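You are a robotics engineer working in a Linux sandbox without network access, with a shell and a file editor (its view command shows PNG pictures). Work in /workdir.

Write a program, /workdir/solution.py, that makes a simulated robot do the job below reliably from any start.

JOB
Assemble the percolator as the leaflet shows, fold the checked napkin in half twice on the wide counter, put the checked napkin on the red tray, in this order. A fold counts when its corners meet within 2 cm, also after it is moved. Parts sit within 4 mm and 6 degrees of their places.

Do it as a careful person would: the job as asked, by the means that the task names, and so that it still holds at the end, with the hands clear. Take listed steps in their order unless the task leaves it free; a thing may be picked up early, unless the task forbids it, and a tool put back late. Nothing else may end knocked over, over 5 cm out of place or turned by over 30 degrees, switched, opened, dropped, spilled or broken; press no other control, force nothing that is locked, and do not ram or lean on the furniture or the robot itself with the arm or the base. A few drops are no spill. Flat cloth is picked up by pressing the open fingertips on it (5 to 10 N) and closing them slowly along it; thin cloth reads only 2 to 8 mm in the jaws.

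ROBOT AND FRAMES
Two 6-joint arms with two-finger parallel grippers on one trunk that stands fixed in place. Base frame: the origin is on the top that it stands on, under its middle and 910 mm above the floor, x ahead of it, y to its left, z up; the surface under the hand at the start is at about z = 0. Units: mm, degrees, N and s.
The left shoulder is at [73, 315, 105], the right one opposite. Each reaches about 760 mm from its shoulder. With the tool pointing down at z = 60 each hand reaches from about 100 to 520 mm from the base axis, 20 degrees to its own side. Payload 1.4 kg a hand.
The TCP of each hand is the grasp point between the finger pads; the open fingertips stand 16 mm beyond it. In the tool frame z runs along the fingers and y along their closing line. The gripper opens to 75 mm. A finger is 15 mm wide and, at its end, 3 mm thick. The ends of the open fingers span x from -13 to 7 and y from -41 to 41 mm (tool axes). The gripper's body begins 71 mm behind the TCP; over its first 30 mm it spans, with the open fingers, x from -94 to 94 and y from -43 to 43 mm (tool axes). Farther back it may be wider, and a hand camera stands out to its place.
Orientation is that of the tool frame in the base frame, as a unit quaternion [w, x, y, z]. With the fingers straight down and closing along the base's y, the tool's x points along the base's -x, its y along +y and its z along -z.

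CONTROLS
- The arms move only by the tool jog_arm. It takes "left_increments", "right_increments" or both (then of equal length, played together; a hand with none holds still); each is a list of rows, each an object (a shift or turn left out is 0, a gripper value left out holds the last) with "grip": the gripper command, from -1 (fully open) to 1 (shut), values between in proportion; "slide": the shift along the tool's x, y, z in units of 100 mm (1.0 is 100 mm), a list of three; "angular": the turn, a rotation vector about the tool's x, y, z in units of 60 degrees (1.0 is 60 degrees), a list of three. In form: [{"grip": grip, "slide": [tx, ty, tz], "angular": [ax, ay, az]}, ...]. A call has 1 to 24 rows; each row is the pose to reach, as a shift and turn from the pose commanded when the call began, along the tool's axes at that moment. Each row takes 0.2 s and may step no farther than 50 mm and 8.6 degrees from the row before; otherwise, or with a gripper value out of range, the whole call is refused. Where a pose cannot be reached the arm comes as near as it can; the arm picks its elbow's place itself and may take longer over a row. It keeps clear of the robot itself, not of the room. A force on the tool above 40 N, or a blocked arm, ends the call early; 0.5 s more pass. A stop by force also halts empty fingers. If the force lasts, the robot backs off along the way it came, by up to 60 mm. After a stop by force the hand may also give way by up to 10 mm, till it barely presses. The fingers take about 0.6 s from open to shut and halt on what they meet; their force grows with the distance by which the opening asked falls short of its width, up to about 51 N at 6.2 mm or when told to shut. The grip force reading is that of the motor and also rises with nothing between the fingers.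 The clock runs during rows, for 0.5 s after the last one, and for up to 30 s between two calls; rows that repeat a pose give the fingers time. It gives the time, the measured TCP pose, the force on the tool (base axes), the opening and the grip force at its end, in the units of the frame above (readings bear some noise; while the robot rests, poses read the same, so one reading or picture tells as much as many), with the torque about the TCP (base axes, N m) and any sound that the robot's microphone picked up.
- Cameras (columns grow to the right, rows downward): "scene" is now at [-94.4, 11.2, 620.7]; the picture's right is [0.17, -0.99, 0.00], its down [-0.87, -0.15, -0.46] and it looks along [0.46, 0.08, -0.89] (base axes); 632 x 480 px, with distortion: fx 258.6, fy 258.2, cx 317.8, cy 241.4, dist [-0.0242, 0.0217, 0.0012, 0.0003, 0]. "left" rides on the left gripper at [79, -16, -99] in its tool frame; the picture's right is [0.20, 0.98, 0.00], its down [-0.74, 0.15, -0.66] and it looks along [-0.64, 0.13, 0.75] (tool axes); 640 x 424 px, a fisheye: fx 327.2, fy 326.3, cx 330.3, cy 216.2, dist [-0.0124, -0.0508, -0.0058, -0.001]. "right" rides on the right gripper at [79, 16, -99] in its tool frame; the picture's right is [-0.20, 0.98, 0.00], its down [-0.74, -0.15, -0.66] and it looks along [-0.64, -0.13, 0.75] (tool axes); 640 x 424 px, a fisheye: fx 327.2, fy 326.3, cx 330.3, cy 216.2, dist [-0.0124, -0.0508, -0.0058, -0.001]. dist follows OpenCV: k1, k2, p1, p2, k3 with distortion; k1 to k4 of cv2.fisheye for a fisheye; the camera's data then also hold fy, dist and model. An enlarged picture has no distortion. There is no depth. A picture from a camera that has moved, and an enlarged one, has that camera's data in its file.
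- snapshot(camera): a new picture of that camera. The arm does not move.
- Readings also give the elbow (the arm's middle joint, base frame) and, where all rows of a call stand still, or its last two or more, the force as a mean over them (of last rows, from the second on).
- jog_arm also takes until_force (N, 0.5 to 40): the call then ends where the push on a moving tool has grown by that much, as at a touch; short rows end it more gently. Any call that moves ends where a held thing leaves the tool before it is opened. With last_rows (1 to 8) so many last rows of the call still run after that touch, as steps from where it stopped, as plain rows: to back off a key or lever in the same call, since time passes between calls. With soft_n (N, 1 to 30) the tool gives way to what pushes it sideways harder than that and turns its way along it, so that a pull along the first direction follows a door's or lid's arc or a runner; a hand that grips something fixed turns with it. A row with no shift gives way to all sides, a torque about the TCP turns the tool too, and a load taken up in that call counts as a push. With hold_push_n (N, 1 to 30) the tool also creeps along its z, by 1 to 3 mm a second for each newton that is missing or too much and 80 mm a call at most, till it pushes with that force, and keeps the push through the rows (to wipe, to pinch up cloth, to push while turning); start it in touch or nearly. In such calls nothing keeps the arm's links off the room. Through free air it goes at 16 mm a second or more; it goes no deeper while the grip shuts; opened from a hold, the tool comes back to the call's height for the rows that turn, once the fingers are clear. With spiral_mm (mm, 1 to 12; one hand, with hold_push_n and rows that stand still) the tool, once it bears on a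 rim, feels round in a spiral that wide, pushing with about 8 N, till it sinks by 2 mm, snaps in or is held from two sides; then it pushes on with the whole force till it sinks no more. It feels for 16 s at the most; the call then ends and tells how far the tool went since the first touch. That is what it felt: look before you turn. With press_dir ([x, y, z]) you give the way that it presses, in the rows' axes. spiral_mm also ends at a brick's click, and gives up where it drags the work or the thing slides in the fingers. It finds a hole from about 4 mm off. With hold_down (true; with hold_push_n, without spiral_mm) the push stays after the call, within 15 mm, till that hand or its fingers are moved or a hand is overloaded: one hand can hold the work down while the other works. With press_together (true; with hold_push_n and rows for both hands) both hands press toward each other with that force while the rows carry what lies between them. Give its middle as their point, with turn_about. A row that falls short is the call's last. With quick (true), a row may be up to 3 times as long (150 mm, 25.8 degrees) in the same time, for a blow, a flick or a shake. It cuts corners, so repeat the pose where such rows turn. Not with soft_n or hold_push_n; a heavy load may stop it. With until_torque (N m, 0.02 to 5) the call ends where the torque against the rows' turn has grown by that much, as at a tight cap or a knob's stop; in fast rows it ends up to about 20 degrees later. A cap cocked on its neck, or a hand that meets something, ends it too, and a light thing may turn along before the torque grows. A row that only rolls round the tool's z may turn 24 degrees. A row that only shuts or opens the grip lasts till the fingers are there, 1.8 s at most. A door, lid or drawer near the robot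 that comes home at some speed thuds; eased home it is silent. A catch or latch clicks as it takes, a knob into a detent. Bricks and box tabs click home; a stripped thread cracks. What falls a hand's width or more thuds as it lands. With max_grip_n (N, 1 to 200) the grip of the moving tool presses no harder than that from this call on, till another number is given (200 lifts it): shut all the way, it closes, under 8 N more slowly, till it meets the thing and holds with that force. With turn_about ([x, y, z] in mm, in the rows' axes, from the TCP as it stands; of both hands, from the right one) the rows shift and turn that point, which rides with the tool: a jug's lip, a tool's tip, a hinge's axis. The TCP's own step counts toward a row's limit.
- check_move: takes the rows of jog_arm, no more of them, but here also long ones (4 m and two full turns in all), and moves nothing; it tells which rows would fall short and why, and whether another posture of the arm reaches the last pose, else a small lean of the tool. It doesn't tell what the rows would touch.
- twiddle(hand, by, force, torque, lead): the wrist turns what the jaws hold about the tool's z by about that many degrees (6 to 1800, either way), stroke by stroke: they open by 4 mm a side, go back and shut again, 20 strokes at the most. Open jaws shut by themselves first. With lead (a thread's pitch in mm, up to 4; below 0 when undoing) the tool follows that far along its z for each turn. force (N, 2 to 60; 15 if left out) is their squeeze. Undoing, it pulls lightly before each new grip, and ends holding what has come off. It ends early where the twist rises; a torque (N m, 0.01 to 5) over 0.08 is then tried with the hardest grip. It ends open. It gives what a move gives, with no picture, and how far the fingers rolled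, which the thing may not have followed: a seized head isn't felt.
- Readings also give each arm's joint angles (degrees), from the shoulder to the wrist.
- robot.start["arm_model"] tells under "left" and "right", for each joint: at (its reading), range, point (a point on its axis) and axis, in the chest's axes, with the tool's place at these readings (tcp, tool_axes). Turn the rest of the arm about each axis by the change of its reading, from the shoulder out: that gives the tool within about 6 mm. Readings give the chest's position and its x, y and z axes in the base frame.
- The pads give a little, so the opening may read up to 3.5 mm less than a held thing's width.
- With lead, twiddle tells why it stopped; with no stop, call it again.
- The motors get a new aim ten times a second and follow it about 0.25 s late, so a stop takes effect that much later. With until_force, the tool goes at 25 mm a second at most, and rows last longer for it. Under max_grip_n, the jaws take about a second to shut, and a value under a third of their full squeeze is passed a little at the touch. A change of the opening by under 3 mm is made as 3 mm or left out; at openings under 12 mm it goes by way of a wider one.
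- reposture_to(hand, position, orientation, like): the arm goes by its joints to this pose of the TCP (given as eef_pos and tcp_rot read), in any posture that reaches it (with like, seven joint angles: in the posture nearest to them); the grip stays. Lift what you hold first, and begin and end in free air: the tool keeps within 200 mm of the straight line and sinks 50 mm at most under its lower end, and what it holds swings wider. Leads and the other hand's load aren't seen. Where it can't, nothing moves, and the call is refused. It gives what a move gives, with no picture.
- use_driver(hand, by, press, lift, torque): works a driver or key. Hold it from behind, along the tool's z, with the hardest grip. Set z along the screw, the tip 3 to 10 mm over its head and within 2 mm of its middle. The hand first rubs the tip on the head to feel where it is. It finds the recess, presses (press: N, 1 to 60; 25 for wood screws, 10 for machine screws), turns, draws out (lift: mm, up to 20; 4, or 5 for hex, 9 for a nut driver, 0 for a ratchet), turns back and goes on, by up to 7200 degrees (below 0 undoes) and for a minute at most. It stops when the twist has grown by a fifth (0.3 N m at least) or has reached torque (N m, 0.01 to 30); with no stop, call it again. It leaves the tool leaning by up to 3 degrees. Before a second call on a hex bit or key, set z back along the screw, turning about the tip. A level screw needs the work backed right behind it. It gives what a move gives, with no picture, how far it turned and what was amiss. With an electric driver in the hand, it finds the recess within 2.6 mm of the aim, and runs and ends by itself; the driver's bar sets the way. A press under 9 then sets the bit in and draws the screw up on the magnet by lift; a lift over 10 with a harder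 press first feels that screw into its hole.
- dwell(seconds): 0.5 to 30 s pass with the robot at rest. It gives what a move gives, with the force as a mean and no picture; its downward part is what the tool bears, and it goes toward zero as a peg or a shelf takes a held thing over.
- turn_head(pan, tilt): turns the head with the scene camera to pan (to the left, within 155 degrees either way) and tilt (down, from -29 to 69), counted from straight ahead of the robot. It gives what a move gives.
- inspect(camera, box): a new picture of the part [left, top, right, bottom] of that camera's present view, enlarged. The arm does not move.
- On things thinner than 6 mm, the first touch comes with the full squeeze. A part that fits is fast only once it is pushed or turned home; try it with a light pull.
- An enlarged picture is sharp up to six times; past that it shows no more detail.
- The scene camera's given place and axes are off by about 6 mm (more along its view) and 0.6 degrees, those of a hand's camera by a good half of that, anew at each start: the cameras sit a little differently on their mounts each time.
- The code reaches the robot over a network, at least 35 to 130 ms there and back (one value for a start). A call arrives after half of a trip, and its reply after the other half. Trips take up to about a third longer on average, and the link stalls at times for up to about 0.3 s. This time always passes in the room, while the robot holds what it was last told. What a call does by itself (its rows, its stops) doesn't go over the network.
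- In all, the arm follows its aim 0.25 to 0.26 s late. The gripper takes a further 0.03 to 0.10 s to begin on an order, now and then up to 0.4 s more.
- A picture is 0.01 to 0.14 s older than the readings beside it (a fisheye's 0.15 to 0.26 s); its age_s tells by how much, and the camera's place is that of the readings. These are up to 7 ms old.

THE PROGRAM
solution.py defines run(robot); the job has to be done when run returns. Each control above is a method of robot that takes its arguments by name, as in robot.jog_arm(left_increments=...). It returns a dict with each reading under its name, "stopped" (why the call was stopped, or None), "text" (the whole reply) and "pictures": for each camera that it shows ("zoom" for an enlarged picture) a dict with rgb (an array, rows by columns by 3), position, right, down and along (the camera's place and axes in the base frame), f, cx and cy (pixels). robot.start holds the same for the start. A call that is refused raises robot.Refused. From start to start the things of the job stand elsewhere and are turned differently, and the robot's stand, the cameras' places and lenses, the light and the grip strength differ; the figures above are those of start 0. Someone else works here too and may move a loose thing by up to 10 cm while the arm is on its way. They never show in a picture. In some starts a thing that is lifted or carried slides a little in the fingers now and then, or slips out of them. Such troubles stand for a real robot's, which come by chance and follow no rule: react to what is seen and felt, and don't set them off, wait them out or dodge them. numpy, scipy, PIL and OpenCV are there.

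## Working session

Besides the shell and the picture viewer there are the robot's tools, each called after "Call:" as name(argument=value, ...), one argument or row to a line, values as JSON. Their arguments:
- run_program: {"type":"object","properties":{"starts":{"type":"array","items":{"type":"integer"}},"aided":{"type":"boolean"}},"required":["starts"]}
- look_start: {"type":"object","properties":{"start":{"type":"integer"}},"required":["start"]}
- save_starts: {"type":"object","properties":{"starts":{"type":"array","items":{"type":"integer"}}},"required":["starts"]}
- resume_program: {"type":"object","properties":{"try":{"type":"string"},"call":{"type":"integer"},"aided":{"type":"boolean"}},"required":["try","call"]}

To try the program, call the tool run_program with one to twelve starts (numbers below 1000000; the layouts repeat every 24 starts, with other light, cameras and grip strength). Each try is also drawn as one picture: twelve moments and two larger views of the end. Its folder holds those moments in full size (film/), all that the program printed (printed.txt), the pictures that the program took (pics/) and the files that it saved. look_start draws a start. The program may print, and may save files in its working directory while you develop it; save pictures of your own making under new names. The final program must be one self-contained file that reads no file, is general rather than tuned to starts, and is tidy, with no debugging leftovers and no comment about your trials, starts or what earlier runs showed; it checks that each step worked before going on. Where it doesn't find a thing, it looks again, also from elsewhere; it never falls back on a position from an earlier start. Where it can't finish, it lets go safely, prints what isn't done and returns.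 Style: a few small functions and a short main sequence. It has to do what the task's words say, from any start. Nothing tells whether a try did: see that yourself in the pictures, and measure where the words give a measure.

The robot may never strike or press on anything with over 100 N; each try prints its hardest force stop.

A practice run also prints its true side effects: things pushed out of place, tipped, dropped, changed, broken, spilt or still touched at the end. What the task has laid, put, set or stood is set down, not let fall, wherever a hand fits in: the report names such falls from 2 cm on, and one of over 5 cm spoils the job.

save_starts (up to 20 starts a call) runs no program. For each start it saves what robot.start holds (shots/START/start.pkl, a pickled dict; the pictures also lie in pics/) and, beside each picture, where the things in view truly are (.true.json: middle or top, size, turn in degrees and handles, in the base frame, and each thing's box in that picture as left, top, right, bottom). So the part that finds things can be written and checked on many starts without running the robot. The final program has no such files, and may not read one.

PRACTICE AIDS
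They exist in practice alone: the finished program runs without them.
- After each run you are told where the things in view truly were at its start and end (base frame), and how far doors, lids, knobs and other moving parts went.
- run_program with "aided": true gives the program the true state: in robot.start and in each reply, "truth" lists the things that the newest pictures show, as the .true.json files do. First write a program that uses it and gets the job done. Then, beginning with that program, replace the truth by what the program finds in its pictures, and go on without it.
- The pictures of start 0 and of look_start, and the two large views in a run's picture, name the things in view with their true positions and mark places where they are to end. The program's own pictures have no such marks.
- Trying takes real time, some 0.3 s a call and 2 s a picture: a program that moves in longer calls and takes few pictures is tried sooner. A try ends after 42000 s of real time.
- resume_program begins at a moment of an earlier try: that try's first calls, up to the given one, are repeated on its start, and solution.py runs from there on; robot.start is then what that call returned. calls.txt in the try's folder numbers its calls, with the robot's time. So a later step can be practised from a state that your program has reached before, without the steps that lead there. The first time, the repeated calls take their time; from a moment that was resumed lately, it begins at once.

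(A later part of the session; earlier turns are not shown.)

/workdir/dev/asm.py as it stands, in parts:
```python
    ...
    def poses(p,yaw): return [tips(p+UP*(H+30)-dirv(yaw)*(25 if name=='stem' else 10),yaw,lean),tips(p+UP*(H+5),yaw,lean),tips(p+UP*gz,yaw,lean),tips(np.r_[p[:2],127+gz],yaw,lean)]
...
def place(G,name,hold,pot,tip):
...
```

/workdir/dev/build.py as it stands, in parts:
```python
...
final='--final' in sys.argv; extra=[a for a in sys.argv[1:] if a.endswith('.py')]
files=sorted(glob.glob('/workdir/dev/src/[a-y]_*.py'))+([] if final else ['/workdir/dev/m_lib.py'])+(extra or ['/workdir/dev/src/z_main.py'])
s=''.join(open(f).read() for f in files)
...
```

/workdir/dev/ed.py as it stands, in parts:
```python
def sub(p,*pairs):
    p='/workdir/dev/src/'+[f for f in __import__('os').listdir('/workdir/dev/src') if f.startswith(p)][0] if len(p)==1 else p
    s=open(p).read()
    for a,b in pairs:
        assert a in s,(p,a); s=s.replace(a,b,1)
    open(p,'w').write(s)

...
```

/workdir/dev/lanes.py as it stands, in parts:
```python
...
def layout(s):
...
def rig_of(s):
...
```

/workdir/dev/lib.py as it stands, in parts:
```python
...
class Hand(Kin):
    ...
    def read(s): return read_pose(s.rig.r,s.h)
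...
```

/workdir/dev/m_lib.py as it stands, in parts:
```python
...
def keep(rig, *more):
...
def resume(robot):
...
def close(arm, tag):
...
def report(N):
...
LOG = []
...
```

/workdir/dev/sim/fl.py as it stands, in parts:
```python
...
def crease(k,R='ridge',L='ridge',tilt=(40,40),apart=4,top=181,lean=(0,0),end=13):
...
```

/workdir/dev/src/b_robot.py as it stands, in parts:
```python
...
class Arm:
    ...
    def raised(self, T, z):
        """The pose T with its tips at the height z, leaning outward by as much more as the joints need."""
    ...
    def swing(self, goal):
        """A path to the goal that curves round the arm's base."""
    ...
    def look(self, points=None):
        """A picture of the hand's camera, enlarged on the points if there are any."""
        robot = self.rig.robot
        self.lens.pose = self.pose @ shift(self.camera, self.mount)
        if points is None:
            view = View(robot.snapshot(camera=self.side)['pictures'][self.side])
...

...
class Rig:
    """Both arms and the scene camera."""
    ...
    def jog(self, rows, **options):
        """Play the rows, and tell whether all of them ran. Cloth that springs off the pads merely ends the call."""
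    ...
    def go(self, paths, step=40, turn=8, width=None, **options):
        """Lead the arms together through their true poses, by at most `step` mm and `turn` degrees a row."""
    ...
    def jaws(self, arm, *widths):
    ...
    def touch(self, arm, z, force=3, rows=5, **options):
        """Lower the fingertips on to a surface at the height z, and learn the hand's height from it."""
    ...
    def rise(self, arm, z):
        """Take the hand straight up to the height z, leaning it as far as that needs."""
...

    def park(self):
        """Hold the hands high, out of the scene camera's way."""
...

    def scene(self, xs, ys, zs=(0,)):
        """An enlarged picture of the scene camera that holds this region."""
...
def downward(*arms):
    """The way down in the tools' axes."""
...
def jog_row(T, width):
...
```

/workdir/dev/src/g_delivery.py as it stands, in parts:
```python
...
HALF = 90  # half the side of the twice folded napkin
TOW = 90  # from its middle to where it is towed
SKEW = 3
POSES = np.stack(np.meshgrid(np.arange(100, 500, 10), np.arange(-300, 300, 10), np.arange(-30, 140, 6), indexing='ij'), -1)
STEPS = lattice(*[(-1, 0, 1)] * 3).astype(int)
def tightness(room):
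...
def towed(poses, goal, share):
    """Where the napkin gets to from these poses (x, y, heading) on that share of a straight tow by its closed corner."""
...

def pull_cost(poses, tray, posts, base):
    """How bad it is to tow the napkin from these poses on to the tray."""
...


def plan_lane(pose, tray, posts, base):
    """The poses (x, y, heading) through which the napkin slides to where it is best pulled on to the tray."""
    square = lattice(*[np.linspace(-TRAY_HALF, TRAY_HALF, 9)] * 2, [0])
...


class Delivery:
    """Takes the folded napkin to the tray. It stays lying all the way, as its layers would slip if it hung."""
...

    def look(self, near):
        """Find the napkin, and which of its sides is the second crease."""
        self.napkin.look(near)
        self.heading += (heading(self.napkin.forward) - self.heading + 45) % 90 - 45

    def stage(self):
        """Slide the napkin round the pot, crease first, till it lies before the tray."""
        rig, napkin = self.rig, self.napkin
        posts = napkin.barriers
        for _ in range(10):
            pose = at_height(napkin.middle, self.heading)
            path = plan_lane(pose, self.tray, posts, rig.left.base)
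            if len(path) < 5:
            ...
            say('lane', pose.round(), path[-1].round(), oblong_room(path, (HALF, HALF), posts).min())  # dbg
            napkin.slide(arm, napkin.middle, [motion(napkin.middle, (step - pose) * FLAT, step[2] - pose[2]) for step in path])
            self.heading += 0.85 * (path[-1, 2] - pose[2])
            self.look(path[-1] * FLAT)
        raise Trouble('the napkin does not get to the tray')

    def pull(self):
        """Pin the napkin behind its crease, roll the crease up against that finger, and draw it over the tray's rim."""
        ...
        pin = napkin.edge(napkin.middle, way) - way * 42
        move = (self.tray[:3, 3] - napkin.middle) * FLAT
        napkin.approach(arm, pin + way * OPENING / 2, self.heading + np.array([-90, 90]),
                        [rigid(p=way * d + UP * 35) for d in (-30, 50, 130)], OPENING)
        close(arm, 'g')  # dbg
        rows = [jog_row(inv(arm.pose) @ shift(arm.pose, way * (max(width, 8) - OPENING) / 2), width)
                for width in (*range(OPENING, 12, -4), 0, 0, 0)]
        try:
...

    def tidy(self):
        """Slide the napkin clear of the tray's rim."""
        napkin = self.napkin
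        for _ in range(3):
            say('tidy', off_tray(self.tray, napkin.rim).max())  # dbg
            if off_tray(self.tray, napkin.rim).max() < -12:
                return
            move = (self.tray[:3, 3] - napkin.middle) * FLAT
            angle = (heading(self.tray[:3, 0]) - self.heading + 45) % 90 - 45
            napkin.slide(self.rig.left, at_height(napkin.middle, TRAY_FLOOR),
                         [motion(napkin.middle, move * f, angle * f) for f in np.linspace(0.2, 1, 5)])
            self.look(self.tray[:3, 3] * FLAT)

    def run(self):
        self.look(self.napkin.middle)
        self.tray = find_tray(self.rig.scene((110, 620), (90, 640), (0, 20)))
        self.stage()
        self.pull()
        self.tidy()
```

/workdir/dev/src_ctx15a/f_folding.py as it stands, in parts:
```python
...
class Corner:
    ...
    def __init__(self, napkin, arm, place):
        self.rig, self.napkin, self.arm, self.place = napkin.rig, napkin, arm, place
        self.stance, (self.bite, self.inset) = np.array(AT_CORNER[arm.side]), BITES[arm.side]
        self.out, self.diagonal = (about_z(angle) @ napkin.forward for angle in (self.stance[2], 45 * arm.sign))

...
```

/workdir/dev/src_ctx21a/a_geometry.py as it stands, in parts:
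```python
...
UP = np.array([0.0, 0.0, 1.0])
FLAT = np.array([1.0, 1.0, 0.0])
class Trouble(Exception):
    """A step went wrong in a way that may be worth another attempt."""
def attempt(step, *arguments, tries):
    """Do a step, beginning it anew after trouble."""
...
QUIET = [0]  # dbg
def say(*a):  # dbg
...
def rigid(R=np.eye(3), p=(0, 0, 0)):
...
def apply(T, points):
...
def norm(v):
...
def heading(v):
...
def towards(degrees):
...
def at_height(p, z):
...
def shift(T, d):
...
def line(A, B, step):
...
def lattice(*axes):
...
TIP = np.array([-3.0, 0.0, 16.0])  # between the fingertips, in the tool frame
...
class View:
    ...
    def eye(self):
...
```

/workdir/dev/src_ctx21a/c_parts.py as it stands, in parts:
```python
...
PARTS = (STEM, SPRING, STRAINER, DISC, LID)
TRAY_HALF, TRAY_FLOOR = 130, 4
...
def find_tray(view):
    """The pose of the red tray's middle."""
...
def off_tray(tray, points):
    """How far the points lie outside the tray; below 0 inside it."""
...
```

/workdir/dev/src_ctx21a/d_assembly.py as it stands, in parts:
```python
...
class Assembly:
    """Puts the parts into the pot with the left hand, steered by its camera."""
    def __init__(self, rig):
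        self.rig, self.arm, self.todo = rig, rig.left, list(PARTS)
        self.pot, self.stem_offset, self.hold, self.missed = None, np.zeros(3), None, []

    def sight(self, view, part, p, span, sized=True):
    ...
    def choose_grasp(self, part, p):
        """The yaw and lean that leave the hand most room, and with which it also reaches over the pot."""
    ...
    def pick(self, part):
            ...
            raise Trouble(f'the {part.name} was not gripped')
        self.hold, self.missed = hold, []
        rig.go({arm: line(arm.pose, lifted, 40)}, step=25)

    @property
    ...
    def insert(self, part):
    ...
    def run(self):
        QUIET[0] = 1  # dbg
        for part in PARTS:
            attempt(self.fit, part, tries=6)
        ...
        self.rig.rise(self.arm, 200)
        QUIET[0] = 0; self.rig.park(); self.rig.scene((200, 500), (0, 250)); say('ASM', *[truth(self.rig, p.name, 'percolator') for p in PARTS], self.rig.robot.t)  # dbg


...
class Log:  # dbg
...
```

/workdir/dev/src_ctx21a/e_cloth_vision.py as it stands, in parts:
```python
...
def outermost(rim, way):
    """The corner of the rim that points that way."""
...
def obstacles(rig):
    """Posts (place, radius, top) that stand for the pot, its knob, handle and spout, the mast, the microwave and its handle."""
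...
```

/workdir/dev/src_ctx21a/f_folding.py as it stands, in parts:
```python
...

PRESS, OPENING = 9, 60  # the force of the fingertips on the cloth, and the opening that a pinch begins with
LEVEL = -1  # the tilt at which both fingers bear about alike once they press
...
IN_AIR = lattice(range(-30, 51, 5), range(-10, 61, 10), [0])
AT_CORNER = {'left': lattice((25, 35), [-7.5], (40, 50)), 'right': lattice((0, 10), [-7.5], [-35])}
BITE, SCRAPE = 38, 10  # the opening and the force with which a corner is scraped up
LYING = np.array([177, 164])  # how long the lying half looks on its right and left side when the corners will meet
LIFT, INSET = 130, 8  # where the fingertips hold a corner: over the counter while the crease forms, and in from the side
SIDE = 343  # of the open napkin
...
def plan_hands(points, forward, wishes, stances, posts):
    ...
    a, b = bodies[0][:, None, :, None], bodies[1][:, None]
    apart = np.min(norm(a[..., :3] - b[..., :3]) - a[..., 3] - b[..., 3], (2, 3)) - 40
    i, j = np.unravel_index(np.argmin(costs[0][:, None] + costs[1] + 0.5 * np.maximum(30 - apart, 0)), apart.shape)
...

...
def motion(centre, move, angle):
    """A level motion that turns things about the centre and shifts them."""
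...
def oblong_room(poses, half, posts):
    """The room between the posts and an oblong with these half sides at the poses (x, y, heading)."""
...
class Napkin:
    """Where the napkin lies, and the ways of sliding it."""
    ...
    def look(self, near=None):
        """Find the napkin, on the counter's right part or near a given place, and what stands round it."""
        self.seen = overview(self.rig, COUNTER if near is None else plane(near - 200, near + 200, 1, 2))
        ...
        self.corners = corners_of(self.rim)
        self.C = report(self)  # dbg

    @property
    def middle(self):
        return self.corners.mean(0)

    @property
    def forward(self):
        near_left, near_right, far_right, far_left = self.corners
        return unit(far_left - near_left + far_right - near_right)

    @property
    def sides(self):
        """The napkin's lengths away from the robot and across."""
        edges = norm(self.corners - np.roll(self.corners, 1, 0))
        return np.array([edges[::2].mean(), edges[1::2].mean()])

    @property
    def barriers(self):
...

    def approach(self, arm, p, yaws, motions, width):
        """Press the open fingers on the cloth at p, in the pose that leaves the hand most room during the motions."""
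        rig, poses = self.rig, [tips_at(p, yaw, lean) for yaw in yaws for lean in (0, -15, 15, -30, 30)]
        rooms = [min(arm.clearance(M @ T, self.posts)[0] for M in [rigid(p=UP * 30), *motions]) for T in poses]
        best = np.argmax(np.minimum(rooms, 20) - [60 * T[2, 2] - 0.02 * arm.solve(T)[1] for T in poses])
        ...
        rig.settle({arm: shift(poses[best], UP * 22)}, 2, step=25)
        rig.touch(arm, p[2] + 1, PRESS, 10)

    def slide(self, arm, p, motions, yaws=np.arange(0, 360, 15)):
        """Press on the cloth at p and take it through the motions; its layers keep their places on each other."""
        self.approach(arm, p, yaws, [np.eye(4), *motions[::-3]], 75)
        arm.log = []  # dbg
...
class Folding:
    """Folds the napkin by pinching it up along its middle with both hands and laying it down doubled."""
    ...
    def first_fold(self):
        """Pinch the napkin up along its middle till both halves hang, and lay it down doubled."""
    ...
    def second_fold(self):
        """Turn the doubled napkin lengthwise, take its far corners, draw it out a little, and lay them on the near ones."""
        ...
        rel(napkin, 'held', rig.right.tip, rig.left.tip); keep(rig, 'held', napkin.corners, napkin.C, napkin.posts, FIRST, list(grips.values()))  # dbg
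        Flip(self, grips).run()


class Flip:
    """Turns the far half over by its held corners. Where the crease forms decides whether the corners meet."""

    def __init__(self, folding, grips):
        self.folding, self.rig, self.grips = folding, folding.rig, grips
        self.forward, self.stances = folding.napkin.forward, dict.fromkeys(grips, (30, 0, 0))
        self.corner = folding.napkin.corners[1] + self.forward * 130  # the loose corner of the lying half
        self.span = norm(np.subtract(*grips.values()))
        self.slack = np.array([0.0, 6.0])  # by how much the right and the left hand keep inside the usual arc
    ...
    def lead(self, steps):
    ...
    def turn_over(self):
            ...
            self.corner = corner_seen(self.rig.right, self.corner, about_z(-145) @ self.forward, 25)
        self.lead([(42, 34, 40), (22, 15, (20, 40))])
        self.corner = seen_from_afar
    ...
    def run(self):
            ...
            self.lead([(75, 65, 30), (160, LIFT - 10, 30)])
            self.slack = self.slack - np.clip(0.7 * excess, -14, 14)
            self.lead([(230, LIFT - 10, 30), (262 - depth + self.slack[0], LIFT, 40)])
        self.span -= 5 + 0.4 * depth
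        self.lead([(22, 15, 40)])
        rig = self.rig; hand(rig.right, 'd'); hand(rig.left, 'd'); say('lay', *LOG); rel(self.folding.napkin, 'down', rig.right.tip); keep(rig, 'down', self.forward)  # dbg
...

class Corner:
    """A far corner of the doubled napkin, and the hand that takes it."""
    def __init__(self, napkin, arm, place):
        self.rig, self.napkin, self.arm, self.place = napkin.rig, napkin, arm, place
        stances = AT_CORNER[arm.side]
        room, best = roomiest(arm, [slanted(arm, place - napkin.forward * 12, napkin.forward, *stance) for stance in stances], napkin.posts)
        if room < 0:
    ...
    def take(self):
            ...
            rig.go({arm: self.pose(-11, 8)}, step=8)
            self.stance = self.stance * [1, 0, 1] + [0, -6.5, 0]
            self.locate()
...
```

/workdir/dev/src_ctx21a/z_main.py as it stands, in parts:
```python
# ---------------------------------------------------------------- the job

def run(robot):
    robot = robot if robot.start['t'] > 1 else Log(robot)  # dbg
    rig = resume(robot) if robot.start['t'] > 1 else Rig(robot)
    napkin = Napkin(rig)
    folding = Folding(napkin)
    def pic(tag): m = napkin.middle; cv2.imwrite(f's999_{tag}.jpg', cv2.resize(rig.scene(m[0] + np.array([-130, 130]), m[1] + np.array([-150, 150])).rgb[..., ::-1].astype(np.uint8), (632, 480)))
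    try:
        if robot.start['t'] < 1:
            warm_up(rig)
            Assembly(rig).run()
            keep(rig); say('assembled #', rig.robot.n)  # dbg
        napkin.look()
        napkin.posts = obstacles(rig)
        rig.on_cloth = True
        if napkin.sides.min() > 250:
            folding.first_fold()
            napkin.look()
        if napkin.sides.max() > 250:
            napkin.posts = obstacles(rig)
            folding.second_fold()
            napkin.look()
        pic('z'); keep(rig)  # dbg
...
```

View /workdir/pics/m.png

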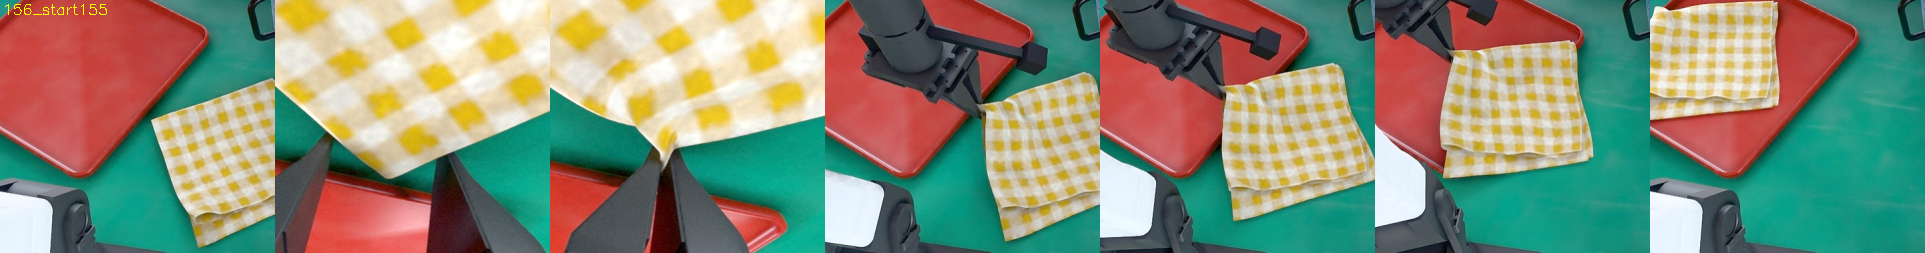

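```bash
cd /workdir
for s in $(seq 144 155); do f=runs/143_start$s/out.txt; n=$(grep -n '^scrape r' $f | head -1 | cut -d: -f1); echo "$s $(head -n $n $f | grep '^look' | tail -1 | sed -E 's/.*gaps//; s/z.*//') | $(grep '^scrape' $f | sed -E 's/scrape //; s/\[[^ ]*\)\] //; s/ \[\[.*//' | tr '\n' ';' | cut -c1-90) $(grep '^scrape r' $f | head -1 | grep -o '\[\[.*')"; done
```

```text
144  12 8 [[-8,2],[-12,-2]]  | r 1.40 48;l 1.80 36; [[-7,-2,16],[4,-2,9]]
145  13 12 [[-11,3],[-12,-5]]  | r 1.30 12;r 2.00 43;l 2.00 37; [[-2,-48,54],[6,-3,8]]
146  9 5 [[-5,0],[-9,0]]  | r 1.60 12;r 2.30 39;l 1.60 34; [[-4,-48,54],[0,-3,15]]
147  11 13 [[-8,10],[-10,5]]  | r 1.70 50;l 1.40 46; [[-7,-2,13],[-3,-2,9]]
148  5 4 [[-3,3],[-5,1]]  | r 1.60 14;r 1.80 8;r 2.10 45;l 1.80 38; [[1,-41,54],[-1,3,15]]
149  11 12 [[-9,8],[-11,1]]  | r 1.00 13;r 2.10 47;l 2.00 42; [[-4,-49,52],[1,-3,9]]
150  11 13 [[-10,8],[-11,1]]  | r 1.50 13;r 2.20 47;l 2.00 45; [[-1,-49,52],[1,-3,16]]
151  10 9 [[-7,5],[-9,3]]  | r 1.50 48;l 1.50 35; [[-6,-2,15],[-2,-2,10]]
152  9 8 [[-7,-2],[-8,-4]]  | r 1.60 9;r 1.90 46;l 1.90 44; [[2,-50,52],[5,-3,15]]
153  11 8 [[-8,1],[-11,-1]]  | r 1.40 6;r 1.90 43;l 1.90 48; [[5,-50,48],[-1,-2,6]]
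154  10 9 [[-7,5],[-9,3]]  | r 1.90 48;l 2.20 46; [[-4,-1,11],[2,-1,7]]
155  9 9 [[-6,7],[-8,6]]  | r 1.50 41;l 1.80 46; [[-9,-3,13],[-4,-2,8]]
```

```bash
cd /workdir && python3 - <<'E'
p='dev/src/g_delivery.py'; s=open(p).read()
a=s.index('def pull_cost'); b=s.index('def plan_lane')
s=s[:a]+'''def tow_cost(poses, tray, posts, base):
    """How bad it is to tow the napkin from these poses on to the tray."""
    path = np.array([towed(poses, tray[:3, 3], share) for share in np.linspace(0, 1, 10)])
    change, cramped = path[-1] - poses, 0
    for angle in np.radians([poses[..., 2] + 30, poses[..., 2] + 60]):
        finger = poses * FLAT + 115 * np.stack([np.cos(angle), np.sin(angle), 0 * angle], -1)
        cramped += np.maximum(185 - norm(finger - base), 0) + np.maximum(22 - off_tray(tray, finger), 0)
    effort = np.mean(tightness(oblong_room(path, (HALF, HALF), posts) + 10), 0)
    return effort * norm(change * FLAT) / 5 + (change[..., 2] / 8) ** 2 + 5 * cramped


'''+s[b:]
s=s.replace("SKEW = 3\n","").replace("TOW = 90 ","TOW = 108 ").replace("pull_cost","tow_cost").replace("is best pulled","is best towed")
a=s.index('    def pull(self)'); b=s.index('    def tidy')
s=s[:a]+'''    def tow(self):
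        """Squeeze the tip of the closed corner, where all layers hang together, and draw the napkin over the tray's rim."""
        rig, napkin, arm, way = self.rig, self.napkin, self.rig.left, towards(self.heading + 45)
        tip = outermost(napkin.rim, way)
        tip += (rig.lens.eye - tip) * FLAT * 10 / rig.lens.eye[2]  # it stands that high
        motions = self.motions([towed(self.pose, self.tray[:3, 3], share) for share in np.linspace(0.1, 1, 10)])
        napkin.approach(arm, tip - way * 13, heading(way) + np.array([0, 180]), [shift(M, UP * 30) for M in motions[::3]], 54, 3)
        close(arm, 'g')  # dbg
        with suppress(Trouble):
            rows = [jog_row(np.eye(4), width) for width in range(52, 12, -4)]
            rig.jog({arm: rows}, hold_push_n=1, press_dir=downward(arm))
        rig.jaws(arm, 0, 0, 0)
        say('squeezed', arm.width); close(arm, 'g')  # dbg
        if arm.width < 1:
            raise Trouble('the fingers catch no cloth')
        held = arm.pose
        rig.go({arm: shift(held, UP * 40)}, step=10)
        rig.go({arm: [arm.raised(M @ held, 32) for M in motions]}, step=8)
        rig.go({arm: arm.raised(motions[-1] @ held, TRAY_FLOOR + 8)}, step=8)
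        close(arm, 'g')  # dbg
        rig.jaws(arm, 20, 40, 54)
        rig.rise(arm, 200)
        self.look(self.tray[:3, 3] * FLAT)

'''+s[b:]
s=s.replace('''    def stage(self):
        """Slide the napkin round the pot, crease first, till it lies before the tray."""
''','''    @property
    def pose(self):
        return at_height(self.napkin.middle, self.heading)

    def motions(self, poses):
        """The motions that take the napkin from where it lies to these poses (x, y, heading)."""
        return [motion(self.napkin.middle, change * FLAT, change[2]) for change in poses - self.pose]

    def stage(self):
        """Slide the napkin round the pot, till it lies before the tray."""
''').replace("pose = at_height(napkin.middle, self.heading)\n            path","pose = self.pose\n            path").replace("[motion(napkin.middle, (step - pose) * FLAT, step[2] - pose[2]) for step in path]","self.motions(path)")
s=s.replace('''            move = (self.tray[:3, 3] - napkin.middle) * FLAT
            angle = (heading(self.tray[:3, 0]) - self.heading + 45) % 90 - 45
            napkin.slide(self.rig.left, at_height(napkin.middle, TRAY_FLOOR),
                         [motion(napkin.middle, move * f, angle * f) for f in np.linspace(0.2, 1, 5)])
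            self.look(self.tray[:3, 3] * FLAT)
''','''            goal = at_height(self.tray[:3, 3], self.heading + (heading(self.tray[:3, 0]) - self.heading + 45) % 90 - 45)
            napkin.slide(self.rig.left, at_height(napkin.middle, TRAY_FLOOR), self.motions(np.linspace(self.pose, goal, 6)[1:]))
            self.heading = goal[2]
            self.look(goal * FLAT)
''').replace("self.pull()","self.tow()").replace(".max() < -12",".max() < -9")
open(p,'w').write(s)
p='dev/src/f_folding.py'; s=open(p).read()
s=s.replace("PRESS, OPENING = 9, 60  # the force of the fingertips on the cloth, and the opening that a pinch begins with","PRESS = 9  # the force of the fingertips on the cloth")
s=s.replace("lattice((0, 10), [-7.5], [-35])","lattice((0, 10), [-6.3], [-35])")
s=s.replace("BITE, SCRAPE = 38, 10 ","BITE, SCRAPE = {'left': 38, 'right': 46}, 10 ").replace("LIFT, INSET = 130, 8","LIFT, INSET = 130, 2")
a=s.index('class Corner'); s=s[:a]+s[a:].replace("BITE","self.bite").replace("        stances = AT_CORNER[arm.side]\n","        self.bite, stances = BITE[arm.side], AT_CORNER[arm.side]\n").replace("[0, -6.5, 0]","[0, max(self.stance[1], -6.5), 0]")
s=s.replace("b[..., 3], (2, 3)) - 40","b[..., 3], (2, 3))")
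s=s.replace("def approach(self, arm, p, yaws, motions, width):","def approach(self, arm, p, yaws, motions, width, force):").replace("rig.touch(arm, p[2] + 1, PRESS, 10)","rig.touch(arm, p[2] + 1, force, 10)").replace("[np.eye(4), *motions[::-3]], 75)","motions[::-3], 75, PRESS)").replace("[rigid(p=UP * 30), *motions]","[np.eye(4), rigid(p=UP * 30), *motions]")
s=s.replace("self.lead([(22, 15, 40)])","self.lead([(19, 15, 40)])").replace("(22, 15, (20, 40))","(20, 15, (20, 40))").replace("np.clip(0.7 * excess, -14, 14)","np.clip(excess * [0.7, 0.5], -12, 12)")
open(p,'w').write(s)
E
python3 dev/build.py; python3 dev/lanes.py | cut -d' ' -f1,8- | sed -E 's/.*end//' | cat -n | tr -s ' \t' ' ' | paste - - 
cat > dev/rooms.py <<'E'
import sys; sys.path.insert(0,'/workdir/dev')
from lanes import *
def one(s):
    posts,tray,d=layout(s); rig=rig_of(s); L=[]; S.say=lambda *a: L.append(a)
    A=Assembly(rig); A.pot=posts[0][0]
    for part in PARTS:
        t=[t for t in d if t['name'].endswith(part.name) and 'centre' in t]
        if t:
            with suppress(Trouble): A.choose_grasp(part,at_height(t[0]['centre'],4))
    out=f'{s} '+' '.join(f'{a[2][0]:.0f}' for a in L); L.clear()
    N=Napkin(rig); N.posts=posts; F=Folding(N)
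    def stop(*a): raise Trouble()
    N.slide=stop; S.keep=stop
    N.corners=np.array([t for t in d if t['name']=='checked napkin'][0]['own_corners'])*FLAT
    with suppress(Trouble): F.first_fold()
    N.corners=np.array([[270,20,0],[270,-320,0],[440,-320,0],[440,20,0.]])
    with suppress(Trouble): F.second_fold()
    return out+' | '+' | '.join(' '.join(map(str,a[4:])) for a in L)
if __name__=='__main__':
    with Pool(2) as p: print('\n'.join(p.map(one,range(24))))
E
time python3 dev/rooms.py
```

```text
1723 lines
 1 [140 110 -30] slide 8 tow -7 turn 53 r 246 off 34 hand -1	 2 [490 50 60] slide 21 tow 14 turn 24 r 426 off -1 hand 57
 3 [210 20 24] slide 41 tow 12 turn -0 r 259 off 16 hand 61	 4 [250 140 30] slide 18 tow 14 turn -4 r 225 off 7 hand 52
 5 [180 140 -12] slide 14 tow 6 turn 31 r 235 off 34 hand 39	 6 [190 150 -6] slide 15 tow 11 turn 28 r 230 off 32 hand 54
 7 [200 120 12] slide 23 tow 10 turn 8 r 218 off 27 hand 39	 8 [490 140 18] slide 22 tow 3 turn 79 r 484 off 65 hand 63
 9 [490 100 48] slide 18 tow 12 turn 53 r 434 off 49 hand 63	 10 [180 50 24] slide 28 tow 12 turn -1 r 217 off 24 hand 37
 11 [190 210 -24] slide 5 tow -7 turn 66 r 238 off 38 hand 19	 12 [240 140 24] slide 13 tow 13 turn 2 r 227 off 0 hand 54
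 13 [230 30 30] slide 37 tow 17 turn -0 r 257 off 7 hand 63	 14 [490 130 24] slide 23 tow 11 turn 72 r 474 off 62 hand 63
 15 [220 90 -6] slide 51 tow 12 turn -5 r 283 off 12 hand 63	 16 [230 90 30] slide 27 tow 18 turn 4 r 224 off 16 hand 54
 17 [170 10 12] slide 9 tow 9 turn -3 r 261 off -10 hand 63	 18 [150 140 -30] slide 2 tow -34 turn 39 r 236 off 28 hand 19
 19 [250 0 36] slide 57 tow 14 turn 0 r 282 off 16 hand 43	 20 [140 110 -30] slide 8 tow -8 turn 41 r 246 off 48 hand 17
 21 [160 150 -30] slide 6 tow -9 turn 35 r 240 off 42 hand 19	 22 [130 100 -30] slide 4 tow -14 turn 36 r 246 off 40 hand 9
 23 [180 90 12] slide 28 tow 11 turn 8 r 215 off 17 hand 39	 24 [160 140 -30] slide 10 tow -1 turn 50 r 245 off 44 hand 25
0 3 12 12 12 12 | -3 > 377 -247 1 15 | -139 > 295 -170 0 21
1 12 12 11 11 12 | -20 > 385 -181 -1 14 | -139 > 295 -200 0 21
2 11 12 12 12 11 | -31 > 327 -249 -2 14 | -139 > 295 -210 0 21
3 12 12 12 12 12 | 20 > 386 -164 20 20 | -139 > 295 -170 0 21
4 12 12 12 12 12 | 20 > 370 -198 3 20 | -139 > 295 -170 0 22
5 12 12 11 12 12 | 19 > 348 -195 14 19 | -139 > 295 -190 0 21
6 12 12 12 12 12 | -22 > 295 -142 0 15 | -139 > 295 -170 0 21
7 12 12 12 12 12 | -21 > 270 -159 8 15 | -139 > 295 -160 0 22
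8 4 12 12 12 11 | -19 > 285 -251 10 16 | -139 > 295 -240 0 19
9 7 12 11 12 12 | -9 > 365 -204 6 18 | -139 > 295 -170 0 21
10 -17 12 12 12 12 | 20 > 369 -138 -4 20 | -139 > 295 -130 0 22
11 12 12 12 12 11 | -14 > 345 -221 7 17 | -139 > 295 -200 0 21
12 12 12 11 11 12 | 6 > 334 -228 1 18 | -139 > 295 -240 0 20
13 12 12 12 11 12 | 14 > 441 -151 -5 18 | -139 > 295 -180 0 21
14 12 12 12 12 12 | -199 > 316 -282 -5 13 | -68 > 295 -250 0 20
15 10 12 12 12 11 | -35 > 302 -182 -1 12 | -139 > 295 -200 0 21
16 12 12 12 11 12 | 3 > 298 -230 0 19 | -140 > 295 -250 0 20
17 12 12 12 12 12 | 0 > 370 -207 10 17 | -139 > 295 -150 0 22
18 11 12 12 12 11 | 19 > 371 -252 7 19 | -139 > 295 -200 0 22
19 12 12 12 12 12 | -3 > 296 -142 0 18 | -139 > 295 -180 0 21
20 12 12 12 12 12 | 7 > 318 -200 0 14 | -139 > 295 -170 0 21
21 12 12 12 12 12 | -14 > 356 -308 -2 14 | -139 > 295 -230 0 20
22 12 12 11 12 12 | -22 > 291 -143 2 17 | -139 > 295 -180 0 21
23 7 12 12 12 12 | -13 > 275 -157 10 12 | -139 > 295 -200 0 21
real	1m7.876s
user	2m13.259s
sys	0m0.167s
```

```bash
cd /workdir; grep -l TROUBLE runs/143*/asm.txt | xargs grep -H -E "TROUBLE|SLID" | cut -c1-170; cat dev/src/c_parts.py
```

```text
runs/143_start144/asm.txt:TROUBLE fit the spreader disc is not where it was seen
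runs/143_start144/asm.txt:TROUBLE fit stopped in row 7 (left hand): the held thing left the tool; the commanded pose is now the measured one
runs/143_start148/asm.txt:TROUBLE fit the strainer is not where it was seen
# ---------------------------------------------------------------- finding the parts

# rings: circular edges as (radius, height, weight, only the near half shows); body: height of the wide part;
# grip: height at which it is held; entry, seat: height of its foot where it first meets the pot or stem, and at the end
Part = namedtuple('Part', 'name rings radius height body grip opening entry seat', defaults=[0] * 7)
POT = Part('pot', ((42, 114.4, .7, 0), (42, 113.2, .7, 1), (39.85, 115, 1, 0), (38.8, 115, .6, 0)), 42, 115)
STEM_TIP = Part('tip', ((2.9, 108, 1, 0),))
STEM = Part('pump stem', ((36.5, 2.5, 1, 0), (37, 1.9, .7, 0)), 37, 104, 3, 82, 60, 115, 4)
SPRING = Part('spring', ((7.2, 15.7, 1, 0), (6.3, 15.7, 1, 0), (7.2, .3, 1, 1)), 7.5, 16, 16, 3, 45, 108, 61)
STRAINER = Part('strainer', ((28.5, 35.3, .8, 0), (25.5, 35.8, 1, 0), (28.3, .7, .6, 1), (7.7, 33.8, .3, 0),
                             (4.5, 33.8, .3, 0)), 29, 36, 36, 25, 26, 108, 64)
DISC = Part('spreader disc', ((29.3, 2, 1, 0), (30, 1.4, .7, 0), (8.4, 12, .2, 0), (5.2, 12, .2, 0)),
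            30, 12, 3, 5, 45, 108, 100)
LID = Part('lid', ((43, 7.8, 1, 0), (43, 6, .7, 1), (7, 39, .3, 0)), 43, 39, 8, 22, 55, 115, 109)
PARTS = (STEM, SPRING, STRAINER, DISC, LID)
TRAY_HALF, TRAY_FLOOR = 130, 4
FOUND = 0.4  # the least score of a part that is really there


def envelope(part, p, margin, top=None):
    """Points round a part that stands at p."""
    heights = [part.height] if part is POT else [0, min(part.height, 40) if top is None else top]
    return np.vstack([circle(p + UP * z, part.radius + margin) for z in heights])


def edge_maps(view, p, step):
    """Per pixel: the edge's doubled direction with saturated and with graded strength, and whether it is seen."""
    s = max(0.8, 0.45 * step * view.f[0] / norm(p - view.eye))
    gy, gx = np.gradient(cv2.GaussianBlur(np.sqrt(view.rgb), (0, 0), s) * np.float32(s), axis=(0, 1))
    a, b, m = np.sum(gx * gx - gy * gy, -1), np.sum(2 * gx * gy, -1), np.sum(gx * gx + gy * gy, -1) + 0.08
    seen = cv2.dilate(view.hidden, np.ones((3, 3)), iterations=int(2 * s)) == 0
    return [(np.dstack([a / n, b / n, 1 + 0 * m]) * seen[..., None]).astype(np.float32) for n in (m, m ** 0.75)]


def ring_scores(view, maps, part, T, moves, n):
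    """How well the part's rings lie on edges, for each move (shift, turn about its first ring) from the pose T."""
    out = circle([0, 0, 0], 1, n) @ T[:3, :3].T
    near = out @ unit((view.eye - T[:3, 3]) * FLAT) > 0.35
    rings = np.vstack([np.c_[r * out + (z - part.rings[0][1]) * T[:3, 2], np.cross(T[:3, 2], out), [w] * n][near | (not half)]
                       for r, z, w, half in part.rings])
    scores, weights = [], rings[:, 6]
    for batch in np.array_split(moves[:, None], len(moves) // 2000 + 1):
        points = apply(T, UP * part.rings[0][1]) + rings[:, :3] + batch[..., :3] + np.cross(batch[..., 3:], rings[:, :3])
        uv = view.pixels(points)
        dx, dy = np.moveaxis(view.pixels(points + rings[:, 3:6] / 2) - uv, -1, 0)
        a, b, seen = np.moveaxis(np.nan_to_num(sample(maps, uv)), -1, 0)
        along = (a * (dy * dy - dx * dx) - 2 * b * dx * dy) / (dx * dx + dy * dy + 1e-12)
        scores.append(along @ weights / (seen @ weights + 0.12 * weights.sum()))
    return np.concatenate(scores)


def spring_scores(view, p, span, step):
    """Places round p, and how much each looks like a small, finely striped cylinder."""
    res = step / 3
    grid = plane(p - span - 25, p + span + 25, p[2] + 8, res)
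    image = cv2.GaussianBlur(np.sqrt(view.top_down(grid)), (0, 0), 0.7)
    busy = np.sum(np.nan_to_num(np.gradient(image, axis=(0, 1))) ** 2, axis=(0, -1))
    ray, n = p + UP * 8 - view.eye, int(26 / res)
    slant, xy = ray[:2] / ray[2] * 7, np.dstack(np.mgrid[-n:n + 1, -n:n + 1]) * res
    distance = norm(xy - np.clip(xy @ slant / (slant @ slant), -1, 1)[..., None] * slant)
    inside, around = distance < 7.7, (distance >= 7.7) & (distance < 13)
    scores = 1.6 * cv2.filter2D(np.sqrt(busy / (busy + 0.5)), -1, inside / inside.sum() - around / around.sum())
    within = np.abs(grid - p)[..., :2].max(-1) <= span
    return grid[within] - UP * 8, scores[within]


def search(view, part, T, span, step, depth=0):
    """Places round the pose T, with the part's score at each."""
    if part is SPRING and step > 1:
        return spring_scores(view, T[:3, 3], span, step)
    steps = np.arange(-(span // step), span // step + 1) * step
    moves = lattice(steps, steps, np.arange(-(depth // 2), depth // 2 + 1) * 2, [0], [0], [0])
    maps = edge_maps(view, apply(T, UP * part.rings[0][1]), step)[0]
    return T[:3, 3] + moves[:, :3], ring_scores(view, maps, part, T, moves, 32)


def refine(view, part, T, depth=0, tilt=0):
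    """The pose near T at which the part fits best, and its score; depth and tilt say how far these may be off."""
    pivot = apply(T, UP * part.rings[0][1])
    ray = np.r_[(pivot - view.eye) / abs(pivot - view.eye)[2], 0, 0, 0]
    free = np.array([*np.eye(6)[:2], 1.5 * ray, *0.02 * np.eye(6)[3:5]])[:5 if tilt else 3 if depth else 2]
    steps, spread = lattice(*[(0, -1, 1)] * len(free)) @ free, np.array([1e3, 1e3, depth or 1, tilt or 1, tilt or 1, 1])
    move = np.zeros(6)
    for step in (1, 0.5, 0.25):
        saturated, graded = edge_maps(view, pivot, step)
        for size in [step] * 5 + [step / 2] * 2:
            moves = move + steps * size
            scores = ring_scores(view, graded, part, T, moves, 72)
            move = moves[np.argmax(scores * (1 - 0.02 * np.sum((moves / spread) ** 2, 1)))]
    R = rotvec(move[3:])
    return (rigid(R @ T[:3, :3], pivot + move[:3] + R @ (T[:3, 3] - pivot)),
            ring_scores(view, saturated, part, T, move[None], 72)[0])


def best_fit(view, part, T, span, step, depth=0, tilt=0):
    """The part's best pose within `span` to the sides and `depth` in height of the pose T, and its score."""
    places, scores = search(view, part, T, span, step, depth)
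    T, score = rigid(T[:3, :3], places[scores.argmax()]), scores.max()
    return (T, score) if part is SPRING and step > 1 else refine(view, part, T, min(depth, 4), tilt)


def locate(view, part, p, span, step, depth=0):
    """The place of a part that stands near p, or None if it isn't there."""
    T, score = best_fit(view, part, rigid(p=p), span, step, depth)
    dump(view, part, T, score)  # dbg
    return T[:3, 3] if score > FOUND else None


COUNT = [0]  # dbg
def dump(view, part, T, score):  # dbg
    COUNT[0] += 1; im = view.rgb[..., ::-1].astype(np.uint8).copy(); im[view.hidden > 0] = im[view.hidden > 0] // 2 + np.uint8([60, 0, 60])  # dbg
    for r, z, *_ in part.rings or [(7.5, 0), (7.5, 16)]:  # dbg
        for u in view.pixels(apply(T, circle(UP * z, r, 40))): cv2.circle(im, tuple(np.clip(u, -999, 9999).round().astype(int).tolist()), 1, (0, 255, 255), -1)  # dbg
    cv2.putText(im, f'{COUNT[0]} {score:.2f}', (5, 25), 0, 0.8, (255, 255, 255), 2); cv2.imwrite(f'f{COUNT[0]:03d}_{part.name[:4]}.jpg', im); SCORE[0] = score  # dbg
SCORE = [0]  # dbg
def find_pot(rig, top=POT):
    """The pot's place, and the scene camera's picture of it: a round rim or lid over a blue body."""
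    view = rig.scene((170, 600), (-100, 330), (0, 115))
    places, scores = search(view, top, rigid(p=(385, 115, top.seat)), 200, 2.5)
    body = places[:, None] * FLAT + UP[None] * [[20], [50], [80]]
    red, green, blue = np.moveaxis(sample(blur(view.rgb, 3), view.pixels(body)), -1, 0)
    scores += 0.3 * np.mean((blue > 1.1 * red) & (blue > green), 1)
    pot = locate(view, top, places[scores.argmax()], 5, 1.5)
    if pot is None:
        raise Trouble('the pot is not in sight')
    return pot * FLAT, view


def find_tray(view):
    """The pose of the red tray's middle."""
    grid = plane((50, 0), (700, 680), 8, 4)
    red, green, _ = np.moveaxis(view.top_down(grid) + 4, -1, 0)
    redness, best = np.nan_to_num(np.clip(3 * (red - green) / (red + green), -1, 1)), []
    for yaw in range(0, 90, 3):
        reach = np.abs(plane((-212, -212), (213, 213), 0, 4) @ about_z(yaw)).max(-1) - TRAY_HALF
        inside, outside = (reach < 0) & (reach > -30), (reach > 0) & (reach < 20)
        scores = cv2.filter2D(redness, -1, inside / inside.sum() - outside / outside.sum(), borderType=cv2.BORDER_CONSTANT)
        best.append((scores.max(), yaw, scores.argmax()))
    score, yaw, index = max(best)
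    if score < 0.7:
        raise Trouble('the red tray is not in sight')
    return rigid(about_z(yaw), at_height(grid.reshape(-1, 3)[index], TRAY_FLOOR))


def off_tray(tray, points):
    """How far the points lie outside the tray; below 0 inside it."""
    return np.abs(apply(inv(tray), points)[..., :2]).max(-1) - TRAY_HALF


def survey(view, tray, parts, ruled_out):
    """Where the parts stand: the clearest one is settled first, and hides its place from the others."""
    maps, found, taken = {part: search(view, part, tray, 230, 2.5) for part in parts}, {}, []
    for part, (places, scores) in maps.items():
        scores -= 0.15 * (off_tray(tray, places) > -12) + 0.4 * (part is SPRING)
        for place in ruled_out:
            scores[norm(places - place) < 10] = -1
    while maps:
        part = max(maps, key=lambda k: maps[k][1].max())
        places, scores = maps.pop(part)
        place = found[part] = places[scores.argmax()]
        if off_tray(tray, place) > 0:
            place[2] = 0
        top = place + (place - view.eye) * FLAT * part.body / view.eye[2]
        for other, (places, scores) in maps.items():
            scores[np.minimum(norm(places - place), norm(places - top)) < part.radius + min(other.radius / 2, 12)] = -1
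    return found
```

```bash
cd /workdir && python3 - <<'E'
def sub(p,*pairs):
    p='dev/src/'+p; s=open(p).read()
    for a,b in zip(pairs[::2],pairs[1::2]):
        assert a in s,(p,a); s=s.replace(a,b)
    open(p,'w').write(s)
open('dev/ed.py','w').write('''def sub(p,*pairs):
    p='/workdir/dev/src/'+p; s=open(p).read()
    for a,b in zip(pairs[::2],pairs[1::2]):
        assert a in s,(p,a); s=s.replace(a,b)
    open(p,'w').write(s)
''')
sub('b_robot.py','''    def park(self):''','''    def withdraw(self):
        """Lower any cloth that is held, let go, and take the hands up."""
        holding = [arm for arm in self.arms if self.on_cloth and 0.5 < arm.width < 12 and arm.tip[2] > 20]
        with suppress(Trouble):
            self.go({arm: arm.raised(arm.pose, 18) for arm in holding}, step=10)
        for arm in self.arms:
            with suppress(Trouble):
                if arm.width < 30:
                    self.jaws(arm, *[arm.width + 15] * 2)
            attempt(self.rise, arm, 200, tries=3)

    def park(self):''')
sub('d_assembly.py','''        self.pot, self.stem_offset, self.hold, self.missed = None, np.zeros(3), None, []
''','''        self.pot, self.stem_offset, self.missed = None, np.zeros(3), []
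        self.hold = self.way_up = None  # the held part's pose in the tool frame, and the poses by which it was lifted
''','''        self.hold, self.missed = hold, []
        rig.go({arm: line(arm.pose, lifted, 40)}, step=25)
''','''        self.hold, self.way_up, self.missed = hold, [arm.pose, *line(arm.pose, lifted, 40)], []
        rig.go({arm: self.way_up[1:]}, step=25)

    def put_back(self):
        """Set a part that is still held down where it was taken from."""
        if self.hold is not None and self.arm.width > 3:
            self.rig.rise(self.arm, apply(self.way_up[-1], TIP)[2])
            self.rig.go({self.arm: self.arm.swing(self.way_up[-1]) + self.way_up[::-1]}, step=15)
''','''        QUIET[0] = 1  # dbg
        for part in PARTS:''','''        attempt(warm_up, self.rig, tries=3)
        QUIET[0] = 1  # dbg
        for part in PARTS:''',"self.rig.robot.t)  # dbg","self.rig.robot.t); keep(self.rig); say('assembled #', self.rig.robot.n)  # dbg")
sub('f_folding.py','''        """Find the napkin, on the counter's right part or near a given place, and what stands round it."""''','''        """Find the napkin, on the counter's right part or near a given place."""''',
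'''        self.C = report(self)  # dbg
''','''        self.C = report(self)  # dbg
        if near is not None and norm(self.middle - near) > 70:
            self.look(self.middle)

    def survey(self, near=None):
        """Begin a step with the hands clear, and with a new look at the napkin and at what stands round it."""
        self.rig.withdraw()
        self.look(near)
        self.posts, self.rig.on_cloth = obstacles(self.rig), True

    @property
    def folds(self):
        """How often the napkin is folded, by its size."""
        errors = np.abs(np.sort(self.sides) - SIDE / np.array([[1, 1], [2, 1], [2, 2]])).max(1)
        if errors.min() > 40:
            raise Trouble('the napkin does not lie flat and square')
        return errors.argmin()
''','''        Flip(self, grips).run()
''','''        Flip(self, grips).run()

    def fold(self, number):
        """Make the first or the second fold, unless it is there already, and check it."""
        self.napkin.survey()
        if self.napkin.folds < number:
            (self.first_fold, self.second_fold)[self.napkin.folds]()
            self.napkin.look()
        if self.napkin.folds < number:
            raise Trouble('the fold has not formed')
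''')
sub('g_delivery.py','''        self.look(self.napkin.middle)
        self.tray = find_tray(self.rig.scene((110, 620), (90, 640), (0, 20)))
        self.stage()
        self.tow()
        self.tidy()
''','''        napkin = self.napkin
        napkin.survey(napkin.middle)
        self.look(napkin.middle)
        pic(napkin, 'z'); keep(self.rig)  # dbg
        self.tray = find_tray(self.rig.scene((110, 620), (90, 640), (0, 20)))
        if off_tray(self.tray, self.tip) > -35:
            self.stage()
        if off_tray(self.tray, napkin.middle) > -60:
            self.tow()
        self.tidy()
        pic(napkin, 'y')  # dbg
        if napkin.folds < 2 or off_tray(self.tray, napkin.rim).max() > 0:
            raise Trouble('the napkin does not lie folded on the tray')
''','''        tip = outermost(napkin.rim, way)
        tip += (rig.lens.eye - tip) * FLAT * 10 / rig.lens.eye[2]  # it stands that high
''','''        tip = at_height(self.tip, TRAY_FLOOR * (off_tray(self.tray, self.tip) < 0))
''','''    def motions(self, poses):''','''    @property
    def tip(self):
        """The place of the closed corner, which stands about 10 mm high."""
        shown, eye = outermost(self.napkin.rim, towards(self.heading + 45)), self.rig.lens.eye
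        return shown + (eye - shown) * FLAT * 10 / eye[2]

    def motions(self, poses):''','''        motions = self.motions([towed(self.pose, self.tray[:3, 3], share) for share in np.linspace(0.1, 1, 10)])
''','''        path = [towed(self.pose, self.tray[:3, 3], share) for share in np.linspace(0.1, 1, 10)]
        motions = self.motions(path)
        keep(rig)  # dbg
''','''        rig.rise(arm, 200)
        self.look(self.tray[:3, 3] * FLAT)
''','''        rig.rise(arm, 200)
        self.follow(path)
''','''            self.heading += 0.85 * (path[-1, 2] - pose[2])
            self.look(path[-1] * FLAT)
''','''            self.follow(path)
''','''            napkin.slide(self.rig.left, at_height(napkin.middle, TRAY_FLOOR), self.motions(np.linspace(self.pose, goal, 6)[1:]))
            self.heading = goal[2]
            self.look(goal * FLAT)
''','''            path = np.linspace(self.pose, goal, 6)[1:]
            napkin.slide(self.rig.left, at_height(napkin.middle, TRAY_FLOOR), self.motions(path))
            self.follow(path)
''','''    def look(self, near):
        """Find the napkin, and which of its sides is the second crease."""
        self.napkin.look(near)
        self.heading += (heading(self.napkin.forward) - self.heading + 45) % 90 - 45
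''','''    def follow(self, path):
        """Find the napkin after a move through these poses, and which of its sides is the second crease."""
        poses = np.array([self.pose, *path])[::-1]
        self.napkin.look(poses[0] * FLAT)
        distances = norm(poses * FLAT - self.napkin.middle)
        expected = poses[np.argmax(distances < distances.min() + 30), 2]
        self.heading = expected + (heading(self.napkin.forward) - expected + 45) % 90 - 45
''',"        self.look(napkin.middle)\n","        self.follow([])\n","(change[..., 2] / 8) ** 2","(change[..., 2] / 8) ** 2 + (change[..., 2] / 18) ** 4")
open('dev/m_lib.py','a').write('''def pic(napkin, tag): m = napkin.middle; cv2.imwrite(f's999_{tag}.jpg', cv2.resize(napkin.rig.scene(m[0] + np.array([-130, 130]), m[1] + np.array([-150, 150])).rgb[..., ::-1].astype(np.uint8), (632, 480)))
''')
open('dev/src/z_main.py','w').write('''# ---------------------------------------------------------------- the job

def run(robot):
    rig = Rig(robot)
    rig = resume(robot) if robot.start['t'] > 1 else Rig(Log(robot))  # dbg
    assembly, napkin = Assembly(rig), Napkin(rig)
    folding, delivery = Folding(napkin), Delivery(napkin)
    steps = [('assemble the percolator', assembly.run),
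             ('fold the napkin', lambda: attempt(folding.fold, 1, tries=4)),
             ('fold it again', lambda: attempt(folding.fold, 2, tries=4)),
             ('put it on the tray', lambda: attempt(delivery.run, tries=5))]
    steps = steps[robot.start['t'] > 1:]  # dbg
    try:
        while steps:
            steps[0][1]()
            steps.pop(0)
    except Trouble as trouble:
        QUIET[0] = 0; say('FAILED', trouble, *LOG)  # dbg
        print(f'Stopping, as {trouble}. Not done: {", ".join(name for name, _ in steps)}.')
        for way_out in (assembly.put_back, rig.withdraw, rig.park):
            with suppress(Trouble):
                way_out()
''')
E
python3 dev/build.py && python3 dev/lanes.py | sed -E 's/.*end//; s/ r .*//' | cat -n | tr -s ' \t' ' ' | paste - - -
```

```text
1778 lines
 1 [160 80 6] slide 8 tow -17 turn 15	 2 [490 40 66] slide 21 tow 7 turn 15	 3 [210 20 24] slide 43 tow 12 turn -0
 4 [250 140 30] slide 18 tow 14 turn -4	 5 [180 110 6] slide 16 tow 1 turn 11	 6 [190 150 0] slide 6 tow 6 turn 20
 7 [200 120 12] slide 23 tow 10 turn 8	 8 [490 130 114] slide 20 tow -24 turn -45	 9 [490 90 48] slide 15 tow 6 turn 51
 10 [180 50 24] slide 28 tow 12 turn -1	 11 [170 40 30] slide 13 tow -17 turn 3	 12 [240 140 24] slide 13 tow 13 turn 2
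 13 [230 30 30] slide 37 tow 17 turn -0	 14 [490 160 120] slide 23 tow -12 turn -46	 15 [220 90 -6] slide 51 tow 12 turn -5
 16 [230 90 30] slide 27 tow 18 turn 4	 17 [170 10 12] slide 9 tow 9 turn -3	 18 [150 140 -30] slide 2 tow -34 turn 39
 19 [250 0 36] slide 57 tow 14 turn 0	 20 [170 100 6] slide 20 tow -10 turn 1	 21 [160 150 -30] slide 6 tow -9 turn 35
 22 [130 100 -30] slide 4 tow -14 turn 36	 23 [180 90 12] slide 28 tow 11 turn 8	 24 [160 130 -18] slide 4 tow -4 turn 36
```

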